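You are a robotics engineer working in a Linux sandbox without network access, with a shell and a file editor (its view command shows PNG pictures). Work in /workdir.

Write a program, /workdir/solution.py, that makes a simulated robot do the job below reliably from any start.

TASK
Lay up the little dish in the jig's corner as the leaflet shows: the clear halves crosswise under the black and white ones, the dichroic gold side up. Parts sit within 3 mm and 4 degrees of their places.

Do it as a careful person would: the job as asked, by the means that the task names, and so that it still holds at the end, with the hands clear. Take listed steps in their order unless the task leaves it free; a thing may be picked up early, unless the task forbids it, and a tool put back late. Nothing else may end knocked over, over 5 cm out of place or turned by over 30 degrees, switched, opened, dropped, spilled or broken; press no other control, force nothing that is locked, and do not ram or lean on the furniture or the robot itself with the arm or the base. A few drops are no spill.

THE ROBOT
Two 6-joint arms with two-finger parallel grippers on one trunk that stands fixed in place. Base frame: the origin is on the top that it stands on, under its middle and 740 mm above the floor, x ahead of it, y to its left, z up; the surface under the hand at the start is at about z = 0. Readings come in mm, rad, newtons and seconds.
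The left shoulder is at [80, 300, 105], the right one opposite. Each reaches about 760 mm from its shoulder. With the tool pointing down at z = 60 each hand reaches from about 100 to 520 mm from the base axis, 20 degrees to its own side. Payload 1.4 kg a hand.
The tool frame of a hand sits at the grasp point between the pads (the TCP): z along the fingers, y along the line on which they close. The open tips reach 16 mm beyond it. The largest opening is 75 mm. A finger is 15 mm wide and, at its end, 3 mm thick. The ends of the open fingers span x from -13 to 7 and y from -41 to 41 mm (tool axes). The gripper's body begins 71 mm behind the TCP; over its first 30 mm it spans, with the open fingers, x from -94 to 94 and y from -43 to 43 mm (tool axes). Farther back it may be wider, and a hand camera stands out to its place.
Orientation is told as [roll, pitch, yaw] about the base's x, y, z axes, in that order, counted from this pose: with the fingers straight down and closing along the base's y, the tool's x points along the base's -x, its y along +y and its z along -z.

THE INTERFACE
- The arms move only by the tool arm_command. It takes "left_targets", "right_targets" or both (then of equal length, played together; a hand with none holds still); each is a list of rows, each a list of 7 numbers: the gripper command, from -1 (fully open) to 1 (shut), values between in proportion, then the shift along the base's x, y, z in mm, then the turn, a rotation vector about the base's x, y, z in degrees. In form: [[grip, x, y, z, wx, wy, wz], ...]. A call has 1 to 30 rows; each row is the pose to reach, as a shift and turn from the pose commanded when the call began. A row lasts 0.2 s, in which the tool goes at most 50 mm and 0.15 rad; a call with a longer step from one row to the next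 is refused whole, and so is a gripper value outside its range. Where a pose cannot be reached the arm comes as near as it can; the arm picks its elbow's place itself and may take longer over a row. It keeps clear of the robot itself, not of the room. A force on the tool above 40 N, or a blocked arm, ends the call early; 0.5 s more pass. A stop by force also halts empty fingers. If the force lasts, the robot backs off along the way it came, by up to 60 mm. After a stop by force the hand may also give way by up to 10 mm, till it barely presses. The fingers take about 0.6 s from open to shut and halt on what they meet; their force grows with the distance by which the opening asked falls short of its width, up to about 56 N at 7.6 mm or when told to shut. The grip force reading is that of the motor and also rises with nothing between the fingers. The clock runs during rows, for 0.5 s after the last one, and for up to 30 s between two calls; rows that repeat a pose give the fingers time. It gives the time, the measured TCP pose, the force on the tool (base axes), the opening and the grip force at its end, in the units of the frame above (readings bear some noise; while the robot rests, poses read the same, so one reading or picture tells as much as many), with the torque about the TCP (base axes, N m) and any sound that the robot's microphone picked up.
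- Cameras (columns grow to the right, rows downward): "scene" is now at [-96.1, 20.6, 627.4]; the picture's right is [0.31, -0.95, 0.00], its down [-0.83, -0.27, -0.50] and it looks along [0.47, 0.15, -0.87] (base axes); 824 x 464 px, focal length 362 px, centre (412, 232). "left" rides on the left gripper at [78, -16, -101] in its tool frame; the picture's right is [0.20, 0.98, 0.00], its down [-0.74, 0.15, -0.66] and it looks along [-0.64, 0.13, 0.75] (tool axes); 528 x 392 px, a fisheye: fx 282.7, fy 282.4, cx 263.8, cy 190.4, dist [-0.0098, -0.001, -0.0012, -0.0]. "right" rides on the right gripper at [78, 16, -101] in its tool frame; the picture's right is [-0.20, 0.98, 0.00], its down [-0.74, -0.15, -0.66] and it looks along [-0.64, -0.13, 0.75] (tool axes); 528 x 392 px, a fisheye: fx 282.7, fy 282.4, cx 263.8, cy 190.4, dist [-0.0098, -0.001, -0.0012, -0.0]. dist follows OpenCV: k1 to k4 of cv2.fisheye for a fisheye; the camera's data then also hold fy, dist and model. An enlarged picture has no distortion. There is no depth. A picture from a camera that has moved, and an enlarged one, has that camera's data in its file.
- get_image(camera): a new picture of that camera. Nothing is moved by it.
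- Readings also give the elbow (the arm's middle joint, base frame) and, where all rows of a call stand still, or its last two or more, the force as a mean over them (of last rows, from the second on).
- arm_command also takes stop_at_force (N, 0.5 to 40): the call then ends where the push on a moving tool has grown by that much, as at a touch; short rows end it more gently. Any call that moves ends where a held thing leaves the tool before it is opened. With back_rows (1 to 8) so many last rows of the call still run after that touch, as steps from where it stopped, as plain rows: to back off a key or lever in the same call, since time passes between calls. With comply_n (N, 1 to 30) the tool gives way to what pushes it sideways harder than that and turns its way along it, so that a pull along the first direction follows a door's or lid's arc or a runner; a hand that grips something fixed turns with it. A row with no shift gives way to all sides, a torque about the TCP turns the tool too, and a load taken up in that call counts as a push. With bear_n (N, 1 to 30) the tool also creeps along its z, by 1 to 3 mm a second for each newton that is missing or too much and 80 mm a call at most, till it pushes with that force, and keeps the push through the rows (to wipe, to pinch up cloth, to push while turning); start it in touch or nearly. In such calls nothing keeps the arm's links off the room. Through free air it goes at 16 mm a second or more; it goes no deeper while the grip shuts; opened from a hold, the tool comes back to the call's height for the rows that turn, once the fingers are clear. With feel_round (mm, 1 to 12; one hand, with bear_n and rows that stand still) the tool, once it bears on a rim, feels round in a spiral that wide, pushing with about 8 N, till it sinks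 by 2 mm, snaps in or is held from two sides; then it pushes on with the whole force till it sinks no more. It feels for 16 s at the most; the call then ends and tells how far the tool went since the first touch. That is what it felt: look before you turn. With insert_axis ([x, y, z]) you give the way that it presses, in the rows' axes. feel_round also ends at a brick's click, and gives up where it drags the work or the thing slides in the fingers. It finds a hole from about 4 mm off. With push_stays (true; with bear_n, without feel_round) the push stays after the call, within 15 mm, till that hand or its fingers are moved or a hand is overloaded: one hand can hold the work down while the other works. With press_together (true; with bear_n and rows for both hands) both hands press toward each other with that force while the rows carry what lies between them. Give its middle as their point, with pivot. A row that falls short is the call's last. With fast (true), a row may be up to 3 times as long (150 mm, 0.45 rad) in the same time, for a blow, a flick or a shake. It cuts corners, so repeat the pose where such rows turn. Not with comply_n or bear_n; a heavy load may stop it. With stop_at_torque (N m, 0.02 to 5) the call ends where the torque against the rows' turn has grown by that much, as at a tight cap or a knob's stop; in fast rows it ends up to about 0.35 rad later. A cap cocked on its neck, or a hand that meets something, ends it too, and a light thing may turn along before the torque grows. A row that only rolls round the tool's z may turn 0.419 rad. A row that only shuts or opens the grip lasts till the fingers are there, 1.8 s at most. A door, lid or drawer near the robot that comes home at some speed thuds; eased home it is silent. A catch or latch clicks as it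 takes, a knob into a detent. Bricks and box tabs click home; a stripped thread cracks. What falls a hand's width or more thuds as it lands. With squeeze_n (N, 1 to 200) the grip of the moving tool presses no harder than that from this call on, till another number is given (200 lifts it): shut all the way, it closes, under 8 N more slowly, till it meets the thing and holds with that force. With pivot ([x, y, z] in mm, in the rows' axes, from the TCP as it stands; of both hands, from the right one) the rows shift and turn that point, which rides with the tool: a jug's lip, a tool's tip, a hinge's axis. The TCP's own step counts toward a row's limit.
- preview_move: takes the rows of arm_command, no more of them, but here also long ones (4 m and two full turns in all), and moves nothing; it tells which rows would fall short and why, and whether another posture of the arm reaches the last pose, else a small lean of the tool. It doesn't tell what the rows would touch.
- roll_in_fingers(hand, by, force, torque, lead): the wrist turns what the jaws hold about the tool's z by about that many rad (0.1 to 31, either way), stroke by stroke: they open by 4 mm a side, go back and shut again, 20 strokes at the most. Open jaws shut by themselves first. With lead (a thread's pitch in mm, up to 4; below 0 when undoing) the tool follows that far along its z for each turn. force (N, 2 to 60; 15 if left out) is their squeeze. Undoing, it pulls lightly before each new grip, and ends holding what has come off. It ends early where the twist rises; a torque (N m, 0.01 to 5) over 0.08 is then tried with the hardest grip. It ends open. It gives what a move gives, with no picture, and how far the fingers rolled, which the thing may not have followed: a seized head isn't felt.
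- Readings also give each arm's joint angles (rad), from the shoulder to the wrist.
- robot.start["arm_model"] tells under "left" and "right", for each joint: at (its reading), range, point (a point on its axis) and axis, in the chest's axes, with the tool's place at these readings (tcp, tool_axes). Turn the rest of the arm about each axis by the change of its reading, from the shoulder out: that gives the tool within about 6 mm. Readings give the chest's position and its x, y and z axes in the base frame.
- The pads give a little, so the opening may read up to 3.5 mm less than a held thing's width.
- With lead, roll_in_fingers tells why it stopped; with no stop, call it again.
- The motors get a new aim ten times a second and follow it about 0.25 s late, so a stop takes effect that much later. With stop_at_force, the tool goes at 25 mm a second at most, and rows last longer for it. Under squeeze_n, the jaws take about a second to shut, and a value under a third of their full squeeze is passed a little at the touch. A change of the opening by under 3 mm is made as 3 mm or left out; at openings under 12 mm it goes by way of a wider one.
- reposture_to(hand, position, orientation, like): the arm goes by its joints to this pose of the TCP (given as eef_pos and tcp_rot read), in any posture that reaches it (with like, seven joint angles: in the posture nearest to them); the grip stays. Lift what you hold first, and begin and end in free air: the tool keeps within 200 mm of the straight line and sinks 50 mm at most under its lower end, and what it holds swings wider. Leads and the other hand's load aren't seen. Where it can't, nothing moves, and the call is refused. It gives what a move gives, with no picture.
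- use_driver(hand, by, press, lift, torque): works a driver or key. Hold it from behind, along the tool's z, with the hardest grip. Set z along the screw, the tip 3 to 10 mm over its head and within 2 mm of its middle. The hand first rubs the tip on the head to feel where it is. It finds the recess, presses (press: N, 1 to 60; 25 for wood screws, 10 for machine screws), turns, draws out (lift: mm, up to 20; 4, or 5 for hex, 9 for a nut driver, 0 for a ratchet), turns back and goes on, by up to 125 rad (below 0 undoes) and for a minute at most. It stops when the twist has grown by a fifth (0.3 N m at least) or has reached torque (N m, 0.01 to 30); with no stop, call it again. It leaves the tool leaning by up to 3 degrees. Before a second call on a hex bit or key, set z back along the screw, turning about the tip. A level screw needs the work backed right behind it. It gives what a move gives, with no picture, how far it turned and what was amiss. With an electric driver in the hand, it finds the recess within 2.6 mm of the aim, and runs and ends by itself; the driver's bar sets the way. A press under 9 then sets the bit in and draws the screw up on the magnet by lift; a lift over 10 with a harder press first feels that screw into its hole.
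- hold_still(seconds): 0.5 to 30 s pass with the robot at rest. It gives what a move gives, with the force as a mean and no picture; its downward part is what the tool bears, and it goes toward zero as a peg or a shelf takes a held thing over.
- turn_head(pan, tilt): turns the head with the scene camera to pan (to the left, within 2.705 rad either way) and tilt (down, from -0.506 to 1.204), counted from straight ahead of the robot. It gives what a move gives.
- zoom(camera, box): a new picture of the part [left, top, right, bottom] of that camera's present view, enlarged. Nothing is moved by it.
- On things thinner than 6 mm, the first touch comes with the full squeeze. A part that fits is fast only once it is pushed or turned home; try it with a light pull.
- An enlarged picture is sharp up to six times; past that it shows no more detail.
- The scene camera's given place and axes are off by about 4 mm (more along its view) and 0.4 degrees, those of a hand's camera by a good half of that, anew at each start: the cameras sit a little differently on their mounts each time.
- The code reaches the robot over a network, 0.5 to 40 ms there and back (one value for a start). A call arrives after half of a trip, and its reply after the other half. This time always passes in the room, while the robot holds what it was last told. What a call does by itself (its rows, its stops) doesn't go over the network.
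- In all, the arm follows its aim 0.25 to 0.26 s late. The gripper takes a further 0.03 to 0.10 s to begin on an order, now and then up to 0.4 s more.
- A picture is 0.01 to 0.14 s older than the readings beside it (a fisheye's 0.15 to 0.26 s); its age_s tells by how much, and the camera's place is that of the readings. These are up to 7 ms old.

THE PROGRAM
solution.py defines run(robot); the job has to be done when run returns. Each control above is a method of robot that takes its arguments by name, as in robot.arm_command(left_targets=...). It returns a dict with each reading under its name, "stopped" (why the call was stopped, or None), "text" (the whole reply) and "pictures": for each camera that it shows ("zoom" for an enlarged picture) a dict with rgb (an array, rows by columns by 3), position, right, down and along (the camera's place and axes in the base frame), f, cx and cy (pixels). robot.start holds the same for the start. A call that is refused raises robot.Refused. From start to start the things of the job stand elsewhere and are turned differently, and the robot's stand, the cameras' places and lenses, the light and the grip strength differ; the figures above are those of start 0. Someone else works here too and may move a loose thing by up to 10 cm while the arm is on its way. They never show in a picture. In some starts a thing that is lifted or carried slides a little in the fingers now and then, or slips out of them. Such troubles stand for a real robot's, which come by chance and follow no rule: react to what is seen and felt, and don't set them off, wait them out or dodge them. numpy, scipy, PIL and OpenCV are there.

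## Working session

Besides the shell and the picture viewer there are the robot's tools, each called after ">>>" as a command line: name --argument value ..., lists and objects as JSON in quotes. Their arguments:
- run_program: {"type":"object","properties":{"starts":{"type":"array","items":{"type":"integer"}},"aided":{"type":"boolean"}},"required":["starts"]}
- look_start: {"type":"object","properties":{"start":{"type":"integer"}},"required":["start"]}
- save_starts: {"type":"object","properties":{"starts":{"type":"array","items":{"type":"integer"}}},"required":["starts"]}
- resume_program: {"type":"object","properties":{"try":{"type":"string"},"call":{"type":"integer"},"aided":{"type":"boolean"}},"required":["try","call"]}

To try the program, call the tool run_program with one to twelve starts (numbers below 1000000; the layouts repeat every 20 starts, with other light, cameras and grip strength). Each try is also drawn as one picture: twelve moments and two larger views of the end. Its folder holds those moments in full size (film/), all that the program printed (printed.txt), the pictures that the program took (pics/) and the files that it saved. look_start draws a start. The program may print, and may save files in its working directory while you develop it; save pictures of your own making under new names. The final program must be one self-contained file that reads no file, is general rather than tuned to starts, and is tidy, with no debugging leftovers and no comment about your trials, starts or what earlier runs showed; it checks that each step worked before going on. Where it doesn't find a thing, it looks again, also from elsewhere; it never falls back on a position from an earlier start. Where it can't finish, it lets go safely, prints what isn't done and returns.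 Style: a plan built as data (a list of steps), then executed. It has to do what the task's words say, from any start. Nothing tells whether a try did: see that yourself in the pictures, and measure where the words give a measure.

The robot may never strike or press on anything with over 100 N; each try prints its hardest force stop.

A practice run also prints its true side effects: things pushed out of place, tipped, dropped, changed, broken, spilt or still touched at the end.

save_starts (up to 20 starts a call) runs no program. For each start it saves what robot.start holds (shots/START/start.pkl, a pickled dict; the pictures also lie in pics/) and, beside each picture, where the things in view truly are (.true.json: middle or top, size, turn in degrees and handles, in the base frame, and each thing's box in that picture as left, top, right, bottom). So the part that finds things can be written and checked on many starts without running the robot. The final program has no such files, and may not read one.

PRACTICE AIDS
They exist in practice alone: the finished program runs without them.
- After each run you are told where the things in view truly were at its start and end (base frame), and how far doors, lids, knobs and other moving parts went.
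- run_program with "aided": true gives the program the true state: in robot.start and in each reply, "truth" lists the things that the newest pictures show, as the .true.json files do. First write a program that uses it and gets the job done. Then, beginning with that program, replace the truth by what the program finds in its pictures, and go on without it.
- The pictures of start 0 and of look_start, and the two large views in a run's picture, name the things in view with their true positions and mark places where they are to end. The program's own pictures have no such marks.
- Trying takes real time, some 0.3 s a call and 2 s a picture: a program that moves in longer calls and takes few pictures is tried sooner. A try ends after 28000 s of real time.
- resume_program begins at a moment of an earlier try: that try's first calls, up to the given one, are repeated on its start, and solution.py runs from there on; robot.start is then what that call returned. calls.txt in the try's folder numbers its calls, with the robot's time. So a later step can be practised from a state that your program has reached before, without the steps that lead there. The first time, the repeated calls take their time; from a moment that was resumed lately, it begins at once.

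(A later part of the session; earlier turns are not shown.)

```bash
cd /workdir && cat src/50_pieces* src/55_bench*
```

```text
# ---------------------------------------------------------------- the pieces and how they look

NEUTRAL = np.array([1.30, 1.116, 0.69], np.float32)  # grey, in units of the blue table's colour
GRAIN = 0.7  # mm between the samples across a piece's edge
SLOPES = np.array(sorted(product(np.sinh(np.linspace(-2.4, 2.4, 41)) / 7, repeat=2), key=lambda s: np.hypot(*s)))


def slab(size, grow=0.0):
    """The corners of a box that stands on its frame's x-y plane."""
    x, y = size[0] / 2 + grow, size[1] / 2 + grow
    return box_corners((-x, x), (-y, y), (0, size[2]))


def footprint(length, width, spacing=5.0):
    """Points that cover a rectangle."""
    return box_corners(*(np.linspace(-v / 2, v / 2, int(v / spacing) + 2) for v in (length, width)), (0,))


def tilt_of(T):
    return np.degrees(np.arccos(min(1.0, abs(T[2, 2]))))


def level_of(T, points):
    """The heights of a pose's x-y plane at points."""
    return T[2, 3] - (points[..., :2] - T[:2, 3]) @ T[:2, 2] / T[2, 2]


def height_map(blocks, points):
    """The height of the uppermost block at each point; the table is at zero."""
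    heights = np.zeros(points.shape[:-1])
    for where, size in blocks:
        top = level_of(where, points) + size[2]
        local = carry(inverse(where), np.concatenate([points[..., :2], top[..., None]], -1))
        heights = np.maximum(heights, top * (np.abs(local[..., :2]) < np.array(size[:2]) / 2).all(-1))
    return heights


@dataclass(frozen=True)
class Kind:
    """A sort of piece. Its frame has the origin in the middle of the underside and x along its length."""
    name: str
    size: tuple
    stuff: str

    @property
    def is_half(self):
        return self.size[0] > 75

    @property
    def is_round(self):
        return self.stuff == "turquoise"

    @property
    def period(self):
        """After how many degrees of turn it looks the same."""
        return 45 if self.is_round else 90 if self.size[0] == self.size[1] else 180

    @property
    def shape(self):
        """The corners of the part whose outline shows best."""
        radius, thickness = self.size[0] / 2, self.size[2]
        if self.is_round:  # a dome on a low foot
            rings = [(0, 0.9)] + [(2 + (thickness - 2) * np.sin(a), np.cos(a)) for a in np.linspace(0, 1.35, 6)]
            return np.array([p[:3] for z, share in rings for p in around((0, 0, z), radius * share, 16)])
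        heights = {"black": (0, 1), "clear": (0.5,)}.get(self.stuff, (1,))
        return box_corners((-radius, radius), (-self.size[1] / 2, self.size[1] / 2), np.multiply(heights, thickness))

    @property
    def sole(self):
        """Points of the underside, but for a rim as wide as a measured place may be off."""
        return footprint(*np.subtract(self.size[:2], 7 if self.is_half else 4), 4)

    def ribs_under(self, T):
        """The ribs that bear it where it was laid out on a rest."""
        length, width, _ = self.size
        spots, size = (((-30, 30), (8, 30)) if self.is_half else ((-10, 10), (7, 16)) if length > 35
                       else ((0,), (length - 3, width - 3)))
        return [(flat(*T[:2, 3], yaw_of(T), MAT_TOP) @ flat(x, 0), (*size, RIB_TOP - MAT_TOP)) for x in spots]

    def settled(self, blocks, x, y, yaw):
        """The pose in which it comes to rest on the blocks: the one that leaves its middle lowest."""
        whole = footprint(2, 2) if self.is_round else self.sole
        slopes, slope = SLOPES[:1] if self.is_round else SLOPES, np.zeros(2)
        for _ in range(2):
            points = whole / np.hypot(1, [*slope, 0])
            heights = (height_map(blocks, carry(flat(x, y, yaw), points)) - slopes @ points[:, :2].T).max(1).round(1)
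            slope = slopes[heights.argmin()]
            if norm(slope) < 0.15:
                break
        return flat(x, y, yaw, heights.min()) @ pose(turn(np.arctan([slope[1], -slope[0], 0])))


def brightness(view):
    return np.log(blur(2 * view.rgb[..., 0] + view.rgb[..., 1], 0.6) + 15)


class Sight:
    """What a view shows of one kind of piece: an image that rises inward across the piece's outline."""

    def __init__(self, view, kind, fixtures, others=(), blank=None):
        self.kind, self.view, self.blank = kind, view, blank if kind.stuff == "clear" else None
        table = blueness(blur(view.rgb, 2)) > 0.07
        light = np.median(view.rgb[table], 0) * NEUTRAL if table.sum() > 200 else view.rgb.mean()
        r, g, b = np.moveaxis(blur(view.rgb, 0.6) / light, 2, 0)
        grey, pale, gold, green = (r + g + b) / 3, np.minimum(r, b), (g - b) / (g + 0.15), (g - r) / (g + 0.15)
        # The image, its rise at the outline, half the samples that the rise takes, and where the stuff may be.
        self.image, self.rise, self.way, self.stuff = {
            "clear": (brightness(view), 0.03, 2, grey > 0),
            "black": (-np.log(grey + 0.05), 0.2, 3, grey < 0.56),
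            "white": (np.log(pale + 0.05), 0.13, 3, (pale > 0.7) & (r < 1.12 * b)),
            "gold": (gold, 0.25, 2, gold > 0.38),
            "turquoise": (green, 0.2, 3, green > 0.26)}[kind.stuff]
        self.span = 8.0 if kind.stuff == "clear" else 4.0 if kind.is_half else 1.0  # mm along the edge to average
        self.ground = table | view.covered([carry(f.pose, box_corners(*zip(f.low[0], f.high[0]))) for f in fixtures], 5)
        if kind.is_half:
            self.stuff |= view.covered([other.body() for other in others if not other.kind.is_half], 2)
        if kind.stuff == "clear":
            self._leave_out_clutter(fixtures, others)
        else:
            self.view = view.without(view.covered([other.body() for other in others if other.kind.stuff == kind.stuff], 1))

    def _leave_out_clutter(self, fixtures, others):
        """Clear glass is faint: takes away blank, a view of the empty jig, and masks all other edges."""
        view, blank = self.view, self.blank
        if blank:
            spots = view.on_level(view.rays(np.dstack(np.indices(view.free.shape)[::-1])), PAPER_TOP)
            self.image = self.image - sample(brightness(blank), blank.pixels(spots))
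        scale = view.scale(min((f.centre for f in fixtures), key=lambda c: norm(c - view.pose[:3, 3])))
        kernel = np.ones((2 * int(scale) + 1,) * 2, np.uint8)
        steps = np.hypot(*np.gradient(blur(cv2.morphologyEx(self.image, cv2.MORPH_CLOSE, kernel), 0.4 * scale)))
        mask = cv2.dilate((steps * scale > 0.17).astype(np.uint8), kernel)
        rim = np.array(round_rectangle(*self.kind.shape[[0, -1]], self.kind.size[2] / 2))
        known = [(f.pose, f.edges if blank else np.vstack([f.edges, f.marks])) for f in fixtures]
        for where, edges in known + [(other.pose, rim) for other in others if other.kind == self.kind]:
            ends = np.stack([view.pixels(carry(where, edges[:, :3] + k * edges[:, 3:])) for k in (-1.5, 1.5)], 1)
            cv2.polylines(mask, list(np.clip(ends, -5000, 5000).round().astype(np.int32)), False, 1, int(3.5 * scale))
        self.view = view.without((mask > 0) | ~self.ground | view.covered([other.body() for other in others if other.kind != self.kind], 4))

    def _strength(self, v, way):
        """How much of an edge there is at each sample of rows that run inward; from one up it is beyond doubt."""
        def at(k):
            return np.roll(v, -k, 1)

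        if self.kind.stuff != "clear":
            return (at(way) - at(-way)) / self.rise * np.sqrt(self.way / way)
        # Glass shows as a thin dark line or a slight, sharp step; a shadow's slope is neither.
        line = (at(2) + at(-2)) / 2 - v
        step = at(2) - at(-2) - np.maximum(at(5) - at(2), at(-2) - at(-5))
        return np.maximum(line, 0.7 * step) / self.rise

    def guesses(self, frame, radius, yaws):
        """Poses in the x-y plane of frame, within radius, whose sides have the most edges near them."""
        half = radius + np.hypot(*self.kind.size[:2]) / 2 + 6
        (image, seen), (stuff, _) = (self.view.top_view(v.astype(np.float32), frame, (half, half), GRAIN) for v in (self.image, self.stuff))
        layers, n = np.dstack([image, seen, stuff]).astype(np.float32), len(image)
        cells = [int(round(v / GRAIN)) for v in self.kind.size[:2]]
        slack, span, scores = 2 if cells[1] > 20 else 1, int(self.span / GRAIN) * 2 + 1, []
        for yaw in yaws:
            M = cv2.getRotationMatrix2D((n // 2, n // 2), yaw, 1)
            image, seen, stuff = cv2.split(cv2.warpAffine(layers, M, (n, n)))
            total = 0
            for quarter in range(4):  # each side in turn, as the left one
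                depth, length = cells[::-1] if quarter % 2 else cells
                free = cv2.blur(np.ascontiguousarray(np.rot90(seen, quarter)), (3, span)) > 0.7
                strength = self._strength(cv2.blur(np.ascontiguousarray(np.rot90(image, quarter)), (1, span)), self.way)
                votes = cv2.dilate(ramp(strength, 0.6, 1) * free, np.ones((1, 2 * slack + 1)))
                votes = cv2.blur(votes - 0.4 * free * (1 - votes), (1, length))
                total = total + np.rot90(np.roll(votes, depth // 2, 1), -quarter) * length / (2 * sum(cells))
            total = blur(total.astype(np.float32), slack) - 2 * ramp(cv2.blur((1 - stuff) * seen, tuple(cells)), 0.4, 0.9)
            scores.append(cv2.warpAffine(total, M, (n, n), flags=cv2.WARP_INVERSE_MAP | cv2.INTER_LINEAR))
        outside = np.hypot(*grid(half, GRAIN, 0)) > radius
        return [T for T, score in peaks(np.array(scores) - 9 * outside, yaws, frame, GRAIN, 8, 4) if score > 0.05]

    def _within(self, T):
        """Pixels on the top of a piece at T."""
        px = self.view.pixels(carry(raised(T, 0.8 * self.kind.size[2]), 0.65 * footprint(*self.kind.size[:2], 3)))
        return px[self.view.shows(px)]

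    def _across(self, T, reach, way):
        """Points of the outline at T, their inward normals, and pixels, edge strengths and visibility along those."""
        points, outward = outline(self.view, carry(T, self.kind.shape), spacing=2.5 if self.kind.is_half else 1.0)
        px, scale, n = self.view.pixels(points), self.view.scale(T[:3, 3]), int(reach / GRAIN) + 1
        offsets = np.arange(-n - 5, n + 6) * GRAIN * scale
        v = profiles(self.image, px, -outward, offsets, self.span * scale)
        within = self._within(T)
        if self.kind.stuff != "clear" and len(within):  # only a rise to the piece's own level is its edge
            level = np.median(sample(self.image, within[None]))
            level = np.clip(v[:, n + 5:].max(1, keepdims=True), level - 4 * self.rise, level)  # gloss makes it uneven
            v = np.clip(v, level - 2.5 * self.rise, level)
        seen = profiles(self.view.free.astype(np.float32), px, -outward, offsets, self.span * scale) > 0.7
        seen &= self.view.shows(px)[:, None] | (np.abs(px - self.view.centre) < self.view.centre - 4).all(1)[:, None]
        seen &= np.roll(seen, 1, 1) & np.roll(seen, -1, 1)
        seen[:, :5] = seen[:, -5:] = False
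        return points, px, -outward, offsets[5:-5], (self._strength(v, way) * seen)[:, 5:-5], seen[:, 5:-5]

    def fit(self, T, prior, reaches=(6, 4, 2.5, 1.5)):
        """The pose near T whose outline lies on the picture's edges; prior is the doubt about T in its own axes."""
        x = np.zeros(6)
        for reach in reaches:
            points, px, inward, offsets, strength, _ = self._across(T @ nudge(x), reach, 1)
            offset, _, height = strongest(np.minimum(strength, 1 + 0.2 * strength), offsets, offsets[-1])
            points, found, ok = carry(inverse(T @ nudge(x)), points), px + offset[:, None] * inward, height > 0.7
            x = robust_fit(lambda v: ((self.view.pixels(carry(T @ nudge(v), points)) - found) * inward).sum(1)[ok],
                           prior, offsets[-1] / 6, x, 3)[0]
        return T @ nudge(x)

    def votes(self, T):
        """The shares of the outline that speak for and against a piece at T; the rest is hidden."""
        _, px, inward, offsets, strength, seen = self._across(T, 6, self.way)
        middle = len(offsets) // 2
        votes, seen = ramp(strength[:, middle - 1:middle + 2].max(1), 0.6, 1), seen[:, middle]
        for mask, spots in ((self.stuff, self._within(T)), (self.ground, (px + 1.3 * offsets[0] * inward)[seen])):
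            if len(spots) and sample(mask.astype(np.float32), spots[None]).mean() < 0.45:
                return 0.0, 1.0
        return (votes * seen).mean(), ((1 - votes) * seen).mean()

    def fit_resting(self, blocks, T):
        """Like fit, for a piece that lies on the blocks about where T is."""
        for _ in range(2):
            resting = self.kind.settled(blocks, *T[:2, 3], yaw_of(T))
            resting[:2, 3] = self.view.on_level(T[:3, 3] - self.view.pose[:3, 3], resting[2, 3])[:2]
            lean = 0.2 + min(tilt_of(resting) / 5, 3)
            T = self.fit(resting, spread(5, 5, lean / 2, lean, lean, 0.01 if self.kind.is_round else 6))
            if norm(gap(T, resting)[:2]) < 1.5 or tilt_of(resting) < 1:
                break
        return T

    def find(self, blocks, near, radius, turns):
        """Poses within radius and turns (degrees) of near in which the piece may lie, the likeliest first."""
        kind, starts, middle = self.kind, [], self.kind.shape[:, 2].mean()
        turns = 0 if kind.is_round else min(turns, kind.period / 2)
        for guess in self.guesses(flat(*near[:2, 3], yaw_of(near), near[2, 3] + middle), radius, np.arange(-turns, turns + 1, 3.0)):
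            ray, heights = guess[:3, 3] - self.view.pose[:3, 3], range(27, -1, -3)
            options = [kind.settled(blocks, *self.view.on_level(ray, z + middle)[:2], yaw_of(guess)) for z in heights]
            options = [raised(T, z - T[2, 3]) for T, z in zip(options, heights) if abs(T[2, 3] - z) <= 2]
            if kind.is_half:  # a leaning one has another outline than the guess
                options.append(self.fit(raised(guess, -middle), spread(10, 10, 6, 20, 20, 8), (14, 10, 7, 5, 3)))
            for T in options:
                if all(norm(gap(T, other)) > 3.5 for other in starts):
                    starts.append(T)
        found = [self.fit_resting(blocks, T) for T in starts]
        return sorted(found, key=lambda T: np.dot(self.votes(T), (-1, 0.5)) - 0.002 * T[2, 3] + 0.005 * tilt_of(T))


@dataclass(eq=False)
class Piece:
    kind: Kind
    pose: np.ndarray = None

    def body(self, grow=0.0):
        return carry(self.pose, slab(self.kind.size, grow))

    @property
    def block(self):
        return self.pose, self.kind.size

    def lies_on(self, other):
        points = carry(self.pose, self.kind.sole)
        under = height_map([other.block], points)
        return (under > 0).any() and np.median((points[:, 2] - under)[under > 0]) > -1.6


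CLEAR, BLACK, WHITE = (Kind(stuff + " half", (100, 50, 3), stuff) for stuff in ("clear", "black", "white"))
BROAD, SLIM = Kind("broad bar", (42, 12, 3), "gold"), Kind("slim bar", (42, 6, 3), "gold")
OBLONG, SQUARE = Kind("oblong", (27, 21, 3), "gold"), Kind("square", (14, 14, 3), "gold")
PEBBLE = Kind("pebble", (16, 16, 9), "turquoise")
# ---------------------------------------------------------------- what is known of the table

class Bench:
    """The arms, the fixtures and the pieces, kept up to date by looking."""

    def __init__(self, robot, pieces):
        self.robot, self.pieces = robot, pieces
        self.arms = [Arm(robot, side) for side in ("left", "right")]
        self.fixtures, self.overview, self.blank, self.head_error = [], None, None, np.zeros(6)

    @property
    def jig(self):
        return self.fixtures[0]

    def nearest(self, point):
        return sorted(self.fixtures, key=lambda fixture: fixture.distance(point))

    def others(self, piece):
        return [other for other in self.pieces if other is not piece and other.pose is not None]

    @property
    def fixed(self):
        return [block for fixture in self.fixtures for block in fixture.blocks()]

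    def blocks(self, piece=None, bearing=False):
        """Everything but the piece itself; with bearing, also without what lies on it."""
        others = [other for other in self.others(piece) if not (bearing and piece.pose is not None and other.lies_on(piece))]
        return self.fixed + [other.block for other in others]

    def park(self, bearing=PARK_BEARINGS[0]):
        for arm in self.arms:
            arm.park(bearing)

    def look(self, arm):
        """A hand camera's view, with the arm's pose corrected by it."""
        load = arm.load and arm.load.piece
        cover = [other.body(1) for other in self.others(load) if norm(other.pose[:3, 3] - arm.pose[:3, 3]) < 300]
        return arm.look(self.nearest(arm.pose[:3, 3])[:2], cover)

    def head_view(self, centre, half):
        """A close view from the head of half to each side of centre, the arms parked where they hide least of it."""
        area = centre + box_corners((-half, half), (-half, half), (0,))
        wanted = self.overview.covered([area], 0)
        for arm in self.arms:
            hidden = [(self.overview.covered(arm.bodies(arm.parking(b)), 0) & wanted).sum() for b in PARK_BEARINGS]
            note("hidden", side=arm.side, share=100 * np.array(hidden) / max(1, wanted.sum()))  #DEV
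            arm.park(PARK_BEARINGS[np.maximum(hidden, 0.15 * wanted.sum()).argmin()])
        view = zoom_on(self.robot, self.overview, area)
        view.pose = moved(view.pose, self.head_error)
        return view.without(view.covered([body for arm in self.arms for body in arm.bodies(arm.pose)], int(10 * view.scale(centre))))

    def hand_view(self, centre, half):
        """A view from the hand on that side, high enough to show about half to each side of centre."""
        arm = min(self.arms, key=lambda a: norm(a.linkage.base - centre))
        out = centre - arm.linkage.base
        bearing = flat(*arm.linkage.base[:2], np.degrees(np.arctan2(out[1], out[0])))
        self.arms[arm is self.arms[0]].park()
        arm.set_grip(75)
        arm.travel(bearing @ pointing_down(np.clip(norm(out[:2]), 200, 420), 0, half, 0))
        return self.look(arm)

    def jig_view(self):
        """A close view of the jig from the head, its camera's pose corrected by the jig's edges."""
        view = self.head_view(self.jig.centre, 100)
        step, _, count, _ = self.jig.match(view, lambda v: inverse(self.jig.pose) @ moved(view.pose, v), spread([4] * 3, [0.4] * 3),
                                           (8, 4, 3, 3), 1.6, [piece.body(1) for piece in self.others(None)])
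        if count < 60:
            raise Trouble("the jig isn't where it was")
        centre, corrected = self.jig.centre, moved(view.pose, step)
        if self.blank is None or norm(view.pixels(centre, corrected) - view.pixels(centre)) > view.scale(centre):
            view.pose, self.head_error = corrected, self.head_error + step
        note("jig_view", step=step, count=count, pose=view.pose)  #DEV
        return view

    def survey(self):
        """Finds the jig and the rests, or finds them again; moves the arms and the head where some are hidden."""
        (pan, tilt), found, now, home = self.robot.start["head pan, tilt"], [], 0, None
        for swing, bearing in product((0, 0.4, -0.4, -0.8), PARK_BEARINGS):
            self.park(bearing)
            if swing != now:
                self.robot.turn_head(pan=pan + swing, tilt=tilt)
            now, view = swing, View(self.robot.get_image(camera="scene")["pictures"]["scene"])
            found += find_fixtures(self.robot, view, found)
            if home is None and any(fixture.name == "jig" for fixture in found):
                home, self.overview = swing, view
            if len(found) == 3:
                break
        if home is None:
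            raise Trouble("the jig can't be seen")
        if home != now:
            self.robot.turn_head(pan=pan + home, tilt=tilt)
        for fixture in sorted(found, key=lambda f: f.name):
            self._adopt(fixture)

    def _adopt(self, new):
        """Adds a fixture, or moves the known one, with what lies on it, to where it now is."""
        known = [f for f in self.fixtures if f.name == new.name and norm(f.centre - new.centre) < 130]
        if not known:
            self.fixtures.append(new)
            return
        old = min(known, key=lambda f: norm(f.centre - new.centre))
        turned = wrap(yaw_of(new.pose) - yaw_of(old.pose), 180)
        if norm(old.centre - new.centre) > 3 or abs(turned) > 1.5:
            change = flat(*new.pose[:2, 3], yaw_of(old.pose) + turned) @ inverse(old.pose)
            for piece in self.others(None):
                if old.distance(piece.pose[:3, 3]) < 0:
                    piece.pose = change @ piece.pose
            old.pose = change @ old.pose

    def take_stock(self):
        """Finds the pieces where they are laid out, and so the ribs under them."""
        self.blank = self.jig_view()
        views = self._rest_views(self.head_view) + self._rest_views(self.hand_view)
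        for doubt in (0.15, 0.3):
            self.sweep([piece for piece in self.pieces if piece.pose is None], views, doubt)
        for rest in self.fixtures[1:]:
            rest.ribs = [(inverse(rest.pose) @ where, size) for piece in self.others(None)
                         if rest.distance(piece.pose[:3, 3]) < 0 for where, size in piece.kind.ribs_under(piece.pose)]

    def sight(self, piece, view, blank=None):
        return Sight(view, piece.kind, self.fixtures, self.others(piece), blank)

    def confirm(self, piece, sight, doubt=0.08):
        """Whether the piece shows where it is thought to be; its pose is then measured anew."""
        T = sight.fit_resting(self.blocks(piece, True), piece.pose)
        pro, contra = sight.votes(T)
        if piece.kind == CLEAR:  # so little of it may show that the fit goes astray
            kept = sight.votes(piece.pose)
            if kept[0] - 2 * kept[1] + 0.05 > pro - 2 * contra or kept[1] < min(0.03, kept[0] - 0.05):
                T, (pro, contra) = piece.pose, kept
        note("confirm", name=piece.kind.name, pro=pro, contra=contra, d=gap(T, piece.pose), pose=T)  #DEV
        shows = pro > 0.05 and contra < (0.2 if piece.kind == CLEAR else doubt) * pro
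        piece.pose = T if shows else piece.pose
        return shows

    def search(self, piece, sight, near, radius, turns=90, doubt=0.3):
        """Whether the piece shows within radius of near, with so much doubt at most; its pose is then set."""
        twins = [other.pose for other in self.others(piece) if other.kind == piece.kind]
        found = [T for T in sight.find(self.blocks(piece, True), near, radius, turns) if all(norm(gap(T, twin)[:2]) > 10 for twin in twins)]
        if not found:
            return False
        T, (pro, contra) = found[0], sight.votes(found[0])
        note("search", name=piece.kind.name, radius=radius, pro=pro, contra=contra, at=T[:3, 3], yaw=yaw_of(T), tilt=tilt_of(T), pose=T)  #DEV
        shows = pro > 0.42 and contra < (min(0.55, 2 * doubt) if piece.kind == CLEAR else doubt) * pro
        if sight.blank and abs(T[2, 3] - PAPER_TOP) < 1:  # in the corner, the fences and its twin hide most sides
            shows = shows or pro > max(0.07, 5 * contra)
        piece.pose = T if shows else piece.pose
        return shows

    def _rest_views(self, viewer):
        ends = [carry(rest.pose, (x, 0, RIB_TOP)) for rest in self.fixtures[1:] for x in (-62, 62)]
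        return [(viewer, end, 90) for end in sorted(ends, key=lambda p: -abs(p[1]))]

    def sweep(self, pieces, views, doubt=0.3):
        """Looks for pieces in one view (viewer, centre, half its width) after the other, till all are found."""
        missing = sorted(pieces, key=lambda piece: piece.kind == CLEAR)
        for viewer, centre, half in views:
            with suppress(Trouble):
                view = missing and viewer(centre, half)
                missing = [p for p in missing if not self.search(p, self.sight(p, view), pose(position=centre), half - 5, doubt=doubt)]
        for piece in missing:
            piece.pose = None

    def locate(self, piece):
        """Looks for a piece where it was last, then all over the table, with the head and with a hand."""
        last = (self.jig.centre if piece.pose is None else piece.pose[:3, 3]) * [1, 1, 0] + [0, 0, 14]
        spots = sorted(box_corners((190, 360, 500), range(-595, 596, 170), (14,)), key=lambda p: norm(p - last))
        tiles = [(self.head_view, spot, 130) for spot in spots]
        self.sweep([piece], [(self.head_view, last, 90), *tiles[:4], (self.hand_view, last, 110), *tiles[4:],
                             *self._rest_views(self.hand_view)])

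    def inspect(self):
        """Looks at the jig and measures the pieces in it, the upper ones first."""
        view = self.jig_view()
        for piece in sorted(self.others(None), key=lambda p: -p.pose[2, 3]):
            if self.jig.distance(piece.pose[:3, 3]) < 0:
                sight = self.sight(piece, view, self.blank)
                if piece.kind == CLEAR and any(other.lies_on(piece) for other in self.others(piece)):
                    if sight.votes(piece.pose)[1] < 0.2:  # too little of it shows to measure it
                        continue
                if not (self.confirm(piece, sight) or self.search(piece, sight, piece.pose, 110)):
                    self.locate(piece)

    def spots_on_rests(self, kind):
        """Places on the rests' mats with room for a piece."""
        spots = np.vstack([carry(rest.pose, footprint(220, 70, 10)) for rest in self.fixtures[1:]]) + [0, 0, MAT_TOP]
        area = spots[:, None] + footprint(*[np.hypot(*kind.size[:2]) + 12] * 2)
        return spots[np.abs(height_map(self.blocks(), area) - MAT_TOP).max(1) < 0.1]

    def spots_on_table(self, kind):
        """Places on the bare table near a fixture with room for a piece and the fingers."""
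        self.park()
        view, grain = View(self.robot.get_image(camera="scene")["pictures"]["scene"]), 4.0
        rgb, seen = view.top_view(view.rgb, flat(300, 0), (200, 500), grain)
        room = grain * cv2.distanceTransform(np.pad((blueness(rgb) > 0.07) & seen, 1).astype(np.uint8), cv2.DIST_L2, 5)[1:-1, 1:-1]
        cells = np.argwhere(room[::3, ::3] > np.hypot(*kind.size[:2]) / 2 + 20) * 3
        spots = np.column_stack([cells[:, ::-1] * grain + (100, -500), np.zeros(len(cells))])
        return spots[np.min([fixture.distance(spots) for fixture in self.fixtures], 0) < kind.size[0] / 2 + 60]
```

```bash
cd /workdir && cat src/60_work*
```

```text
# ---------------------------------------------------------------- handling the pieces

SQUEEZE = 15.0
FINGER_END = FINGER[0][2]  # a finger's thickness at its end
LEANS = (0, 8, -8, 16, -16)  # leaning the hand about its closing line adds reach
WIDE_GAP, NARROW_GAP, RELEASE_GAP = 8.0, 3.5, 3.0  # from each open finger to the piece
PUSH_OPENING, PUSH_GAP, OVERTRAVEL = 14.0, 4.5, 2.5
SHALLOWEST = 2.1  # with the fingertips higher than this over a piece's underside, the grip is unsafe


@dataclass(frozen=True)
class Footing:
    """What is under the fingertips: how high over it they go, and how far below and above that they may be."""
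    height: float
    window: tuple


AIR, FIRM = Footing(-0.8, (-1.1, 1.0)), Footing(0.5, (-1.2, 1.2))
GLASS = Footing(1.3, (-0.5, 0.5))  # fingers that rub on loose glass drag it along


def hand_over(frame, lean):
    """The fingertips closing along a frame's y, leaning, with their lowest corner in its x-y plane."""
    lean = np.radians(lean)
    return frame @ pose(turn([0, -lean, 0]) @ TOOL_DOWN, (0, 0, 5 * abs(np.sin(lean))))


def lowest(hand, opening):
    """The height of the fingertips' lowest corner."""
    corners = np.vstack([finger(opening, side, FINGER[:1]) for side in (-1, 1)]) + [0, 0, PAD_OVERHANG]
    return carry(hand, corners)[:, 2].min()


@dataclass
class Grasp:
    """A way to carry a piece: the hand's pose in the piece's frame, and that frame at both ends."""
    arm: Arm
    hand: np.ndarray
    width: float
    gap: float
    footing: Footing
    source: np.ndarray
    target: np.ndarray

    @property
    def is_short(self):
        """Whether the piece only has to be set right where it lies."""
        step = gap(self.target, self.source)
        return norm(step[:2]) < 9 and abs(step[2]) < 1 and norm(step[3:]) < 20


@dataclass
class Load:
    """A piece in the fingers; held is its pose in the frame of the fingertips."""
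    piece: Piece
    held: np.ndarray
    width: float


class Worker:
    def __init__(self, bench):
        self.bench = bench

    # ---- choosing how

    def floor(self, piece, frame, opening, room):
        """How far things stand above a frame's x-y plane, and the footing that they give, where fingers sweep
        that close along its y from room further out."""
        reach = opening / 2 + np.linspace(1.5, room + FINGER_END, 6)
        points = carry(frame, box_corners((-6, 0, 6), (*-reach, *reach), (0,)))
        firm, floor = ((height_map(blocks, points) - points[:, 2]).max() for blocks in (self.bench.fixed, self.bench.blocks(piece)))
        return floor, AIR if floor < -2 else GLASS if floor > firm else FIRM

    def ease(self, arm, hand):
        """How well an arm reaches a pose and sees its landmark from there; None where it doesn't reach."""
        if norm((hand[:3, 3] - arm.linkage.base)[:2]) > 540:
            return None
        room = min(arm.linkage.room(raised(hand, height)) for height in (0, 45))
        fixture = self.bench.nearest(hand[:3, 3])[0]
        rays = carry(inverse(hand @ arm.mount) @ fixture.pose, fixture.edges[:, :3])
        return (rays[:, 2] > 0.72 * norm(rays)).mean() + 3 * min(room, 0.2) if room > 0.02 else None

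    def best(self, arm, options):
        """Of (hand pose, anything) pairs the one that an arm does most easily, after its ease."""
        rated = [(self.ease(arm, hand), hand, extra) for hand, extra in options]
        return max((r for r in rated if r[0] is not None), key=lambda r: r[0], default=None)

    def plan_carry(self, piece, source, target):
        """The plainest grasp with room for the fingers at both ends, or None."""
        kind = piece.kind
        shifts = (0, 15, -15, 30, -30) if kind.is_half else (0, 10, -10) if kind.size[0] > 35 else (0,)
        grips = [(shift, 0, kind.size[1]) for shift in shifts] + [(0, 90, kind.size[0])] * (kind.period == 180 and not kind.is_half)
        turns = [flat(0, 0, angle) for angle in range(0, 360, kind.period)]
        for (shift, angle, width), gap_, lean in sorted(product(grips, (WIDE_GAP, NARROW_GAP), LEANS), key=lambda o: (
                abs(o[0][0]) / 6 + o[0][1] / 45 + (WIDE_GAP - o[1]) / 2 + abs(o[2]) / 10)):
            grip, starts, ends = flat(shift, 0, angle), [], []
            for T in turns:
                floor, footing = self.floor(piece, source @ T @ grip, width, gap_)
                if floor < 1 and (footing, gap_) != (GLASS, WIDE_GAP):
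                    starts.append((hand_over(source @ T @ raised(grip, max(floor, 0) + footing.height), lean), (source @ T, footing)))
                if self.floor(piece, target @ T @ grip, width, RELEASE_GAP)[0] < 1.3:
                    ends.append((hand_over(target @ T @ grip, lean), target @ T))
            rated = [(arm, self.best(arm, starts), self.best(arm, ends)) for arm in self.bench.arms]
            rated = [r for r in rated if r[1] and r[2]]
            if rated:
                arm, (_, hand, (start, footing)), (_, _, end) = max(rated, key=lambda r: r[1][0] + r[2][0])
                if norm(gap(end, start)[:3]) < 9:  # it only has to be set right: by the least turn
                    end = min((T for _, T in ends), key=lambda T: norm(gap(T, start)))
                note("grasp", name=kind.name, side=arm.side, shift=shift, angle=angle, gap=gap_, lean=lean, foot=footing.height, at=start[:3, 3], to=end[:3, 3])  #DEV
                return Grasp(arm, inverse(start) @ hand, width, gap_, footing, start, end)
        return None

    def plan_aside(self, piece, target=None):
        """A grasp that takes a piece to a free place, from where an arm can take it on to target."""
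        for free_spots in (self.bench.spots_on_rests, self.bench.spots_on_table):
            spots = free_spots(piece.kind)
            reach = np.array([norm(spots - arm.linkage.base) for arm in self.bench.arms])
            far = norm(spots - piece.pose[:3, 3]) if target is None else reach.max(0)
            spots = spots[[k for k in np.argsort(far) if 200 < reach[:, k].min() and far[k] < 450]]
            for spot, yaw in product(spots[:30:3], (0, 90)):
                between = flat(*spot[:2], yaw, spot[2])
                grasp = self.plan_carry(piece, piece.pose, between)
                if grasp and (target is None or self.plan_carry(piece, between, target)):
                    return grasp
        return None

    # ---- moving by sight

    def steer(self, arm, goal, within, window, seen=None):
        """Brings the fingertips to goal(), to within so many mm sideways and into a window (low, high) in height.

        seen(view) may change the goal after each look."""
        def there(slack):
            off = gap(arm.pose, raised(goal(), floor)) / slack
            return norm(off[:2]) < within and window[0] < off[2] < window[1] and norm(off[3:]) < 1.2

        arm.strain, floor = 0.0, 0.0
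        for slack in 1 + np.arange(8) / 10:
            for _ in range(4):
                arm.go(raised(goal(), floor), tries=1, stride=8)
                if there(slack) or arm.strain > 5:
                    break
            view = self.bench.look(arm)
            if seen:
                seen(view)
            note("steer", k=slack, off=gap(arm.pose, raised(goal(), floor)), strain=arm.strain)  #DEV
            if arm.strain > 5:  # the hand has met something
                floor = arm.pose[2, 3] - goal()[2, 3]
                arm.go(raised(arm.pose, arm.strain - 2.5), tries=1)
                if floor > 3 + 2 * np.sqrt(arm.doubt[2, 2]):
                    raise Trouble("something is under the fingers")
            if there(slack):
                return
        raise Trouble("the hand doesn't come to its place")

    def approach(self, arm, hand, height):
        self.bench.arms[arm is self.bench.arms[0]].park()
        arm.travel(raised(hand, height))
        return self.bench.look(arm)

    # ---- picking up and laying down

    def pick(self, piece, grasp):
        arm, bench, footing = grasp.arm, self.bench, grasp.footing
        piece.pose = grasp.source
        radius = 12 if bench.nearest(piece.pose[:3, 3])[0].distance(piece.pose[:3, 3]) < 0 else 35
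        opening = min(75, grasp.width + 2 * grasp.gap)
        faint = piece.kind == CLEAR and bench.jig.distance(piece.pose[:3, 3]) < 0  # among the jig's lines only the head makes it out

        def goal():
            return piece.pose @ grasp.hand

        def measure(view):
            sight = bench.sight(piece, view)
            if not (faint or bench.confirm(piece, sight) or bench.search(piece, sight, piece.pose, radius, 12, 0.55)):
                raise Trouble(f"the {piece.kind.name} isn't where it was")
            if norm(gap(piece.pose, grasp.source)) > radius:
                raise Trouble(f"the {piece.kind.name} has moved")

        def check(view):
            pro, contra = bench.sight(piece, view).votes(piece.pose)
            if contra > max(pro, 0.3):
                measure(view)

        def refine(view):
            if faint or not bench.confirm(piece, bench.sight(piece, view), 0.25):
                check(view)

        arm.set_grip(75)
        measure(self.approach(arm, goal(), 50))
        arm.set_grip(opening)
        for deeper in np.arange(3) * (1.5 if footing == AIR else 0.3):
            self.steer(arm, lambda: raised(goal(), 14), 2.5, (-3, 3), refine)
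            self.steer(arm, lambda: raised(goal(), -deeper), 1.2, footing.window, check)
            if footing == FIRM:
                arm.touch_down()
            arm.set_grip(0, squeeze_n=SQUEEZE)
            arm.set_grip(0)
            off = (inverse(goal()) @ arm.pose)[:3, 3]
            hand = grasp.hand @ pose(position=(off[0], 0, footing.height if footing == FIRM else off[2]))
            note("gripped", name=piece.kind.name, opening=arm.opening, off=off, tips=lowest(hand, grasp.width))  #DEV
            if arm.holds(grasp.width) and (grasp.is_short or lowest(hand, grasp.width) < SHALLOWEST):
                arm.load = Load(piece, inverse(hand), grasp.width)
                return
            arm.set_grip(max(13, opening))
            arm.go(raised(arm.pose, 14), tries=1, stride=5)
        raise Trouble(f"the fingers missed the {piece.kind.name}")

    def measure_load(self, arm, view):
        """Sees how the piece sits in the fingers: it can slide along them and swing about their closing line."""
        load = arm.load
        sight, axes = self.bench.sight(load.piece, view), np.kron(np.eye(2), load.held[:3, :3].T)
        swing, twist = (4, 0.5) if load.piece.kind.is_half else (0.01, 0.01) if load.piece.kind.is_round else (1, 1)
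        T = sight.fit(arm.pose @ load.held, axes @ spread(4, 0.7, 0.5, 0.3, swing, twist) @ axes.T)
        pro, contra = sight.votes(T)
        note("load", name=load.piece.kind.name, pro=pro, contra=contra, d=gap(inverse(arm.pose) @ T, load.held))  #DEV
        if pro > 0.06 and contra < 0.4 * pro:
            load.held = inverse(arm.pose) @ T

    def lay(self, grasp):
        arm, load = grasp.arm, grasp.arm.load

        def goal():
            """Neither the piece nor the fingertips quite touch: fingers that rub would drag the glass below."""
            hand = grasp.target @ inverse(load.held)
            return raised(hand, max(1.0, 2 + grasp.target[2, 3] - lowest(hand, load.width)))

        if grasp.is_short:
            arm.go(raised(arm.pose, 2.5), tries=1)
        else:
            self.measure_load(arm, self.approach(arm, goal(), 30))
            self.steer(arm, lambda: raised(goal(), 8), 2.5, (-3, 3), lambda view: self.measure_load(arm, view))
        in_jig = self.bench.jig.distance(grasp.target[:3, 3]) < 0
        self.steer(arm, goal, 0.8 if in_jig and not load.piece.kind.is_half else 1.5, (-0.8, 1.2))
        self.release(arm)

    def release(self, arm):
        load, T = arm.load, arm.pose @ arm.load.held
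        load.piece.pose = load.piece.kind.settled(self.bench.blocks(load.piece), *T[:2, 3], yaw_of(T))
        arm.load = None
        arm.set_grip(max(13, load.width + 2 * RELEASE_GAP))
        note("released", name=load.piece.kind.name, at=(inverse(self.bench.jig.pose) @ T)[:3, 3], tips=arm.pose[2, 3])  #DEV
        arm.go(raised(arm.pose, 14), tries=1, stride=5)

    def carry_piece(self, piece, grasp):
        self.pick(piece, grasp)
        self.lay(grasp)

    def let_go(self):
        """Sets down what a hand still holds, right where it is, and frees the fingers."""
        for arm in self.bench.arms:
            if arm.load and arm.holds(arm.load.width):
                T, piece = arm.pose @ arm.load.held, arm.load.piece
                resting = piece.kind.settled(self.bench.blocks(piece), *T[:2, 3], yaw_of(T))
                drop = T[2, 3] - carry(resting, slab(piece.kind.size))[:, 2].max()
                if drop > 0 and arm.strain < 2:
                    with suppress(Trouble):
                        arm.go(raised(arm.pose, -drop), tries=1, stride=6)
            if arm.load:
                self.release(arm)

    # ---- pushing

    def plan_push(self, piece, outward):
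        """The arm, its pose, the footing and the point for a push on the side of a piece that faces outward, or None."""
        size, T = piece.kind.size, piece.pose
        depth = min(size[k] / 2 / max(abs(T[:3, k] @ outward), 1e-6) for k in (0, 1))
        side = T[:3, 3] + depth * outward
        side[2] = level_of(T, side)
        frame = flat(*(side + (PUSH_GAP + FINGER_END + PUSH_OPENING / 2) * outward)[:2],
                     np.degrees(np.arctan2(outward[1], outward[0])) + 90, side[2])
        floor, footing = self.floor(piece, frame, PUSH_OPENING - 3, PUSH_GAP - 1.5)
        frame = raised(frame, max(floor, -3) + (1.6 if footing == GLASS else 1.0))
        frame = frame @ nudge([0, 0, 0, -2.0 * (footing == GLASS), 0, 0])  # the idle finger stays off the glass
        for lean in LEANS if floor < 1 else ():
            options = [(hand_over(frame @ flat(0, 0, angle), lean), None) for angle in (0, 180)]
            rated = [(self.best(arm, options), arm) for arm in self.bench.arms]
            rated = [(best[0] + 0.5 * (not arm.parked), arm, best[1]) for best, arm in rated if best]
            if rated:
                return (*max(rated, key=lambda r: r[0])[1:], footing, side)
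        return None

    def push(self, piece, outward, way):
        """Slides a piece against outward by up to way. The hand stands still and one opening finger does the
        pushing, which is far steadier than the arm. Returns whether there was room for the fingers."""
        plan = self.plan_push(piece, outward)
        if plan is None:
            return False
        arm, hand, footing, side = plan
        self.approach(arm, hand, 30)
        arm.set_grip(PUSH_OPENING)
        self.steer(arm, lambda: raised(hand, 9), 2.0, (-3, 3))
        self.steer(arm, lambda: hand, 1.5, footing.window if footing == GLASS else (-1.0, 0.8))
        before = arm.pose[:3, 3]
        ahead = (before - side) @ outward - FINGER_END
        opening = min(75, 2 * (ahead + way + OVERTRAVEL))
        arm.set_grip(opening)
        yielded = max(0, (arm.pose[:3, 3] - before) @ outward)
        note("pushed", name=piece.kind.name, side=arm.side, way=way, tips=lowest(arm.pose, arm.opening), want=opening, got=arm.opening, yielded=yielded)  #DEV
        arm.set_grip(max(PUSH_OPENING, arm.opening - 2 * (yielded + 2)))
        arm.go(raised(arm.pose, 14), tries=1, stride=5)
        piece.pose = pose(position=-min(way, opening / 2 - ahead) * outward) @ piece.pose
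        return True
```

```bash
cd /workdir && cat src/70_job* && cat build.py && ls dev runs && cat dev/ed.py
```

```text
# ---------------------------------------------------------------- the job

@dataclass(eq=False)
class Step:
    """A piece and its place in the jig's frame: x, y, yaw and the height of its underside."""
    kind: Kind
    place: tuple
    piece: Piece = None
    tries: int = 0


def make_plan():
    """The leaflet's steps, in its order."""
    base, top, trim = PAPER_TOP, PAPER_TOP + 3, PAPER_TOP + 6
    return [Step(CLEAR, (50, -25, 0, base)), Step(CLEAR, (50, -75, 0, base)),
            Step(BLACK, (25, -50, 90, top)), Step(WHITE, (75, -50, 90, top)),
            Step(BROAD, (25, -14, 0, trim)), Step(SLIM, (25, -88, 0, trim)),
            Step(OBLONG, (25, -41, 0, trim)), Step(SQUARE, (25, -68, 0, trim)),
            Step(PEBBLE, (75, -25, 0, trim)), Step(PEBBLE, (75, -75, 0, trim))]


OUTWARD = np.array([[1.0, 0, 0], [0, -1.0, 0]])  # away from each of the two fences, in the jig's frame
PLAY = flat(0.4, -0.4)  # the places begin this far from the fences
SIDE_ROOM, END_ROOM = 9.0, 6.0  # a half is laid down this far from its place, for the fingers, then pushed home
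MOST_TRIES, MOST_ACTIONS = 12, 60


class Job:
    """Carries out a plan: after every action it looks at the jig and takes up the first step that isn't done."""

    def __init__(self, robot, plan):
        self.plan = plan
        for step in plan:
            step.piece = Piece(step.kind)
        self.bench = Bench(robot, [step.piece for step in plan])
        self.worker = Worker(self.bench)

    def error(self, step):
        """The piece's offsets from its place: away from each fence, in height, and in yaw."""
        T = inverse(self.bench.jig.pose @ PLAY) @ step.piece.pose
        shift = T[:3, 3] - flat(*step.place)[:3, 3]
        offsets = OUTWARD @ shift
        if step.kind.is_half:  # the fences let it come no nearer
            offsets = np.where(offsets > -3.5, np.maximum(offsets, 0), offsets)
        return offsets, shift[2], 0 if step.kind.is_round else wrap(yaw_of(T) - step.place[2], step.kind.period)

    def is_level(self, step):
        return step.piece.pose is not None and abs(self.error(step)[1]) < 1.5 and tilt_of(step.piece.pose) < 2.5

    def is_done(self, step):
        if not self.is_level(step):
            return False
        offsets, _, yaw = self.error(step)
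        near, straight = (2.8, 3.5) if step.tries > 3 else (2.0, 2.5) if step.kind.is_half else (2.5, 3.0)
        return norm(offsets) < near and abs(yaw) < straight

    def can_slide_home(self, step):
        if not (step.kind.is_half and self.is_level(step)):
            return False
        offsets, _, yaw = self.error(step)
        return offsets.min() >= 0 and offsets.max() < 65 and abs(yaw) < 15

    def share_out(self):
        """Of two like pieces, the earlier step gets the one that is nearer to being in place."""
        for first, second in combinations(self.plan, 2):
            if first.kind == second.kind and not self.is_done(first):
                costs = []
                for _ in range(2):
                    known = first.piece.pose is not None
                    costs.append((not known, not self.can_slide_home(first), known and norm(self.error(first)[0])))
                    first.piece, second.piece = second.piece, first.piece
                if costs[1] < costs[0] and not (self.is_done(second) and not second.kind.is_half):
                    first.piece, second.piece = second.piece, first.piece

    def slide_home(self, step):
        """Pushes a half into the corner: sideways, by way of its neighbour if that is laid, then lengthwise.

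        Returns whether there was room for the push that it needed most."""
        sideways, worst = int(step.place[2] == 0), self.error(step)[0].argmax()
        outer = [s for s in self.plan if s.place[3] == step.place[3] and self.can_slide_home(s)][-1]
        for pushed, axis in ((outer, sideways), (step, 1 - sideways)):
            offsets, _, yaw = self.error(pushed)
            if self.worker.push(pushed.piece, self.bench.jig.pose[:3, :3] @ OUTWARD[axis], offsets[axis]):
                if self.error(pushed)[0][axis] < 1:
                    pushed.piece.pose = pushed.piece.pose @ flat(0, 0, -yaw)
                if pushed is not step:
                    step.piece.pose = pose(position=-self.error(step)[0][axis] * self.bench.jig.pose[:3, :3] @ OUTWARD[axis]) @ step.piece.pose
            elif axis == worst:
                return False
        return True

    def landing(self, step):
        """Where a piece is laid down."""
        room = ((END_ROOM, SIDE_ROOM) if step.place[2] == 0 else (SIDE_ROOM, END_ROOM)) if step.kind.is_half else (0, 0)
        return self.bench.jig.pose @ PLAY @ pose(position=np.array(room) @ OUTWARD) @ flat(*step.place)

    def obstacle(self, step):
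        """A piece that has to go before this step's piece can be carried to its place, or None."""
        later = [s.piece for s in self.plan[self.plan.index(step) + 1:] if s.piece.pose is not None]
        grown = np.add(step.kind.size[:2], (4, 14) if step.kind.is_half else 2)
        spots = carry(self.landing(step), footprint(*grown, 3))
        found = next((piece for piece in later if height_map([piece.block], spots).max() > step.place[3] + 1), step.piece)
        for _ in self.plan:
            found = next((piece for piece in self.bench.others(found) if piece.lies_on(found)), found)
        return None if found is step.piece else found

    def advance(self, step):
        """Does the next thing that brings a step's piece nearer to its place."""
        worker, piece = self.worker, step.piece
        if piece.pose is None:
            self.bench.locate(piece)
            if piece.pose is None:
                step.tries += MOST_TRIES // 2
                raise Trouble(f"the {step.kind.name} can't be found")
        elif not (self.can_slide_home(step) and self.slide_home(step)):
            obstacle, target = self.obstacle(step), self.landing(step)
            if obstacle:
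                piece, grasp = obstacle, worker.plan_aside(obstacle)
            else:
                grasp = worker.plan_carry(piece, piece.pose, target) or worker.plan_aside(piece, target)
            if grasp is None:
                raise Trouble(f"there is no way to take the {piece.kind.name}")
            worker.carry_piece(piece, grasp)

    def recover(self, piece):
        self.worker.let_go()
        self.bench.survey()
        self.bench.locate(piece)

    def undone(self):
        return [step for step in self.plan if not (self.bench.fixtures and self.is_done(step))]

    def execute(self):
        self.bench.survey()
        self.bench.take_stock()
        troubled = None
        for _ in range(MOST_ACTIONS):
            step = None
            try:
                if troubled:
                    self.recover(troubled.piece)
                troubled = None
                self.bench.inspect()
                self.share_out()
                step = next(iter(self.undone()), None)
                note("state", errors=[(s.kind.name[:3], *np.round(self.error(s)[0], 1).tolist(), round(float(self.error(s)[2]), 1)) for s in self.plan if s.piece.pose is not None and norm(self.error(s)[0]) < 40])  #DEV
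                if step is None or step.tries >= MOST_TRIES:
                    return
                step.tries += 1
                self.advance(step)
            except Trouble as trouble:
                print(f"Starting over with this step: {trouble}.")
                note("TROUBLE", why=str(trouble))  #DEV
                troubled = step or troubled or self.plan[0]

    def finish(self):
        for action in (self.worker.let_go, *(arm.park for arm in self.bench.arms)):
            with suppress(Trouble):
                action()


def run(robot):
    job = Job(robot, make_plan())
    try:
        job.execute()
    except Trouble as trouble:
        print(f"Stopping: {trouble}.")
    job.finish()
    undone = job.undone()
    print("Not in place: " + ", ".join(step.kind.name for step in undone) + "." if undone else "The dish is laid up.")
import glob,sys
mode=sys.argv[1] if len(sys.argv)>1 else 'dev'
s=''.join(open(f).read().rstrip('\n')+'\n\n\n' for f in sorted(glob.glob('/workdir/src/[0-7]*.py'))).rstrip('\n')+'\n'
if mode=='final': s=''.join(l for l in s.splitlines(True) if not l.rstrip().endswith('#DEV'))
else: s+='\n'+(open(mode).read() if mode!='dev' else '')+'\n'+open('/workdir/dev/hook.py').read()
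compile(s,'solution.py','exec');open('/workdir/solution.py','w').write(s);print(len(s.splitlines()),'lines')
dev:
D.npy
T5.pkl
VS.pkl
a.png
all0.png
all1.png
all2.png
all3.png
b.png
core.py
data.py
ed.py
geo.py
heldz.py
hook.py
ident.pkl
jv.py
layouts.pkl
lays.py
lib0.py
mv.py
n.py
p.py
p1.py
pushes.py
res.py
s_off.png
s_sheet.png
slips.py
t1.py
t10.py
t11.py
t12.py
t13.py
t14.py
t15.py
t16.py
t17.py
t18.py
t19.py
t2.py
t20.py
t21.py
t22.py
t23.py
t24.py
t25.py
t26.py
t27.py
t28.py
t29.py
t3.py
t30.py
t31.py
t32.py
t33.py
t34.py
t35.py
t36.py
t4.py
t5.py
t6.py
t7.py
t8.py
t9.py
tl.py
trk.py
v1.py
v2.py
v3.py
v4.py
v5.py
x1.py
x2.py
x3.py
x_settle.py

runs:
002_start15
003_start15
004_start15
005_start15
006_start15
006_start2
007_start15
008_start15
009_start15
010_start1
010_start12
010_start18
010_start2
010_start5
010_start7
011_start22
011_start26
011_start29
011_start33
011_start34
011_start35
012_start20
012_start27
012_start32
012_start55
013_start20
013_start27
013_start32
013_start55
014_start32
015_start21
015_start23
015_start37
015_start40
015_start46
015_start47
016_start37
016_start40
016_start46
016_start47
017_start37
017_start40
017_start46
017_start47
018_start101
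018_start103
018_start104
018_start108
018_start109
018_start110
018_start111
018_start113
018_start114
018_start116
018_start119
018_start37
def sub(f,a,b,n=1):
    s=open(f).read();assert s.count(a)>=1,(f,a);open(f,'w').write(s.replace(a,b,n))
def between(f,a,b,new):
    s=open(f).read();i=s.index(a);j=s.index(b,i) if b else len(s);open(f,'w').write(s[:i]+new+s[j:])
G,F,S,K,A,P,B,W,J=['/workdir/src/'+n+'.py' for n in '10_geometry 20_fixtures 25_survey 30_kinematics 40_arm 50_pieces 55_bench 60_work 70_job'.split()]
```

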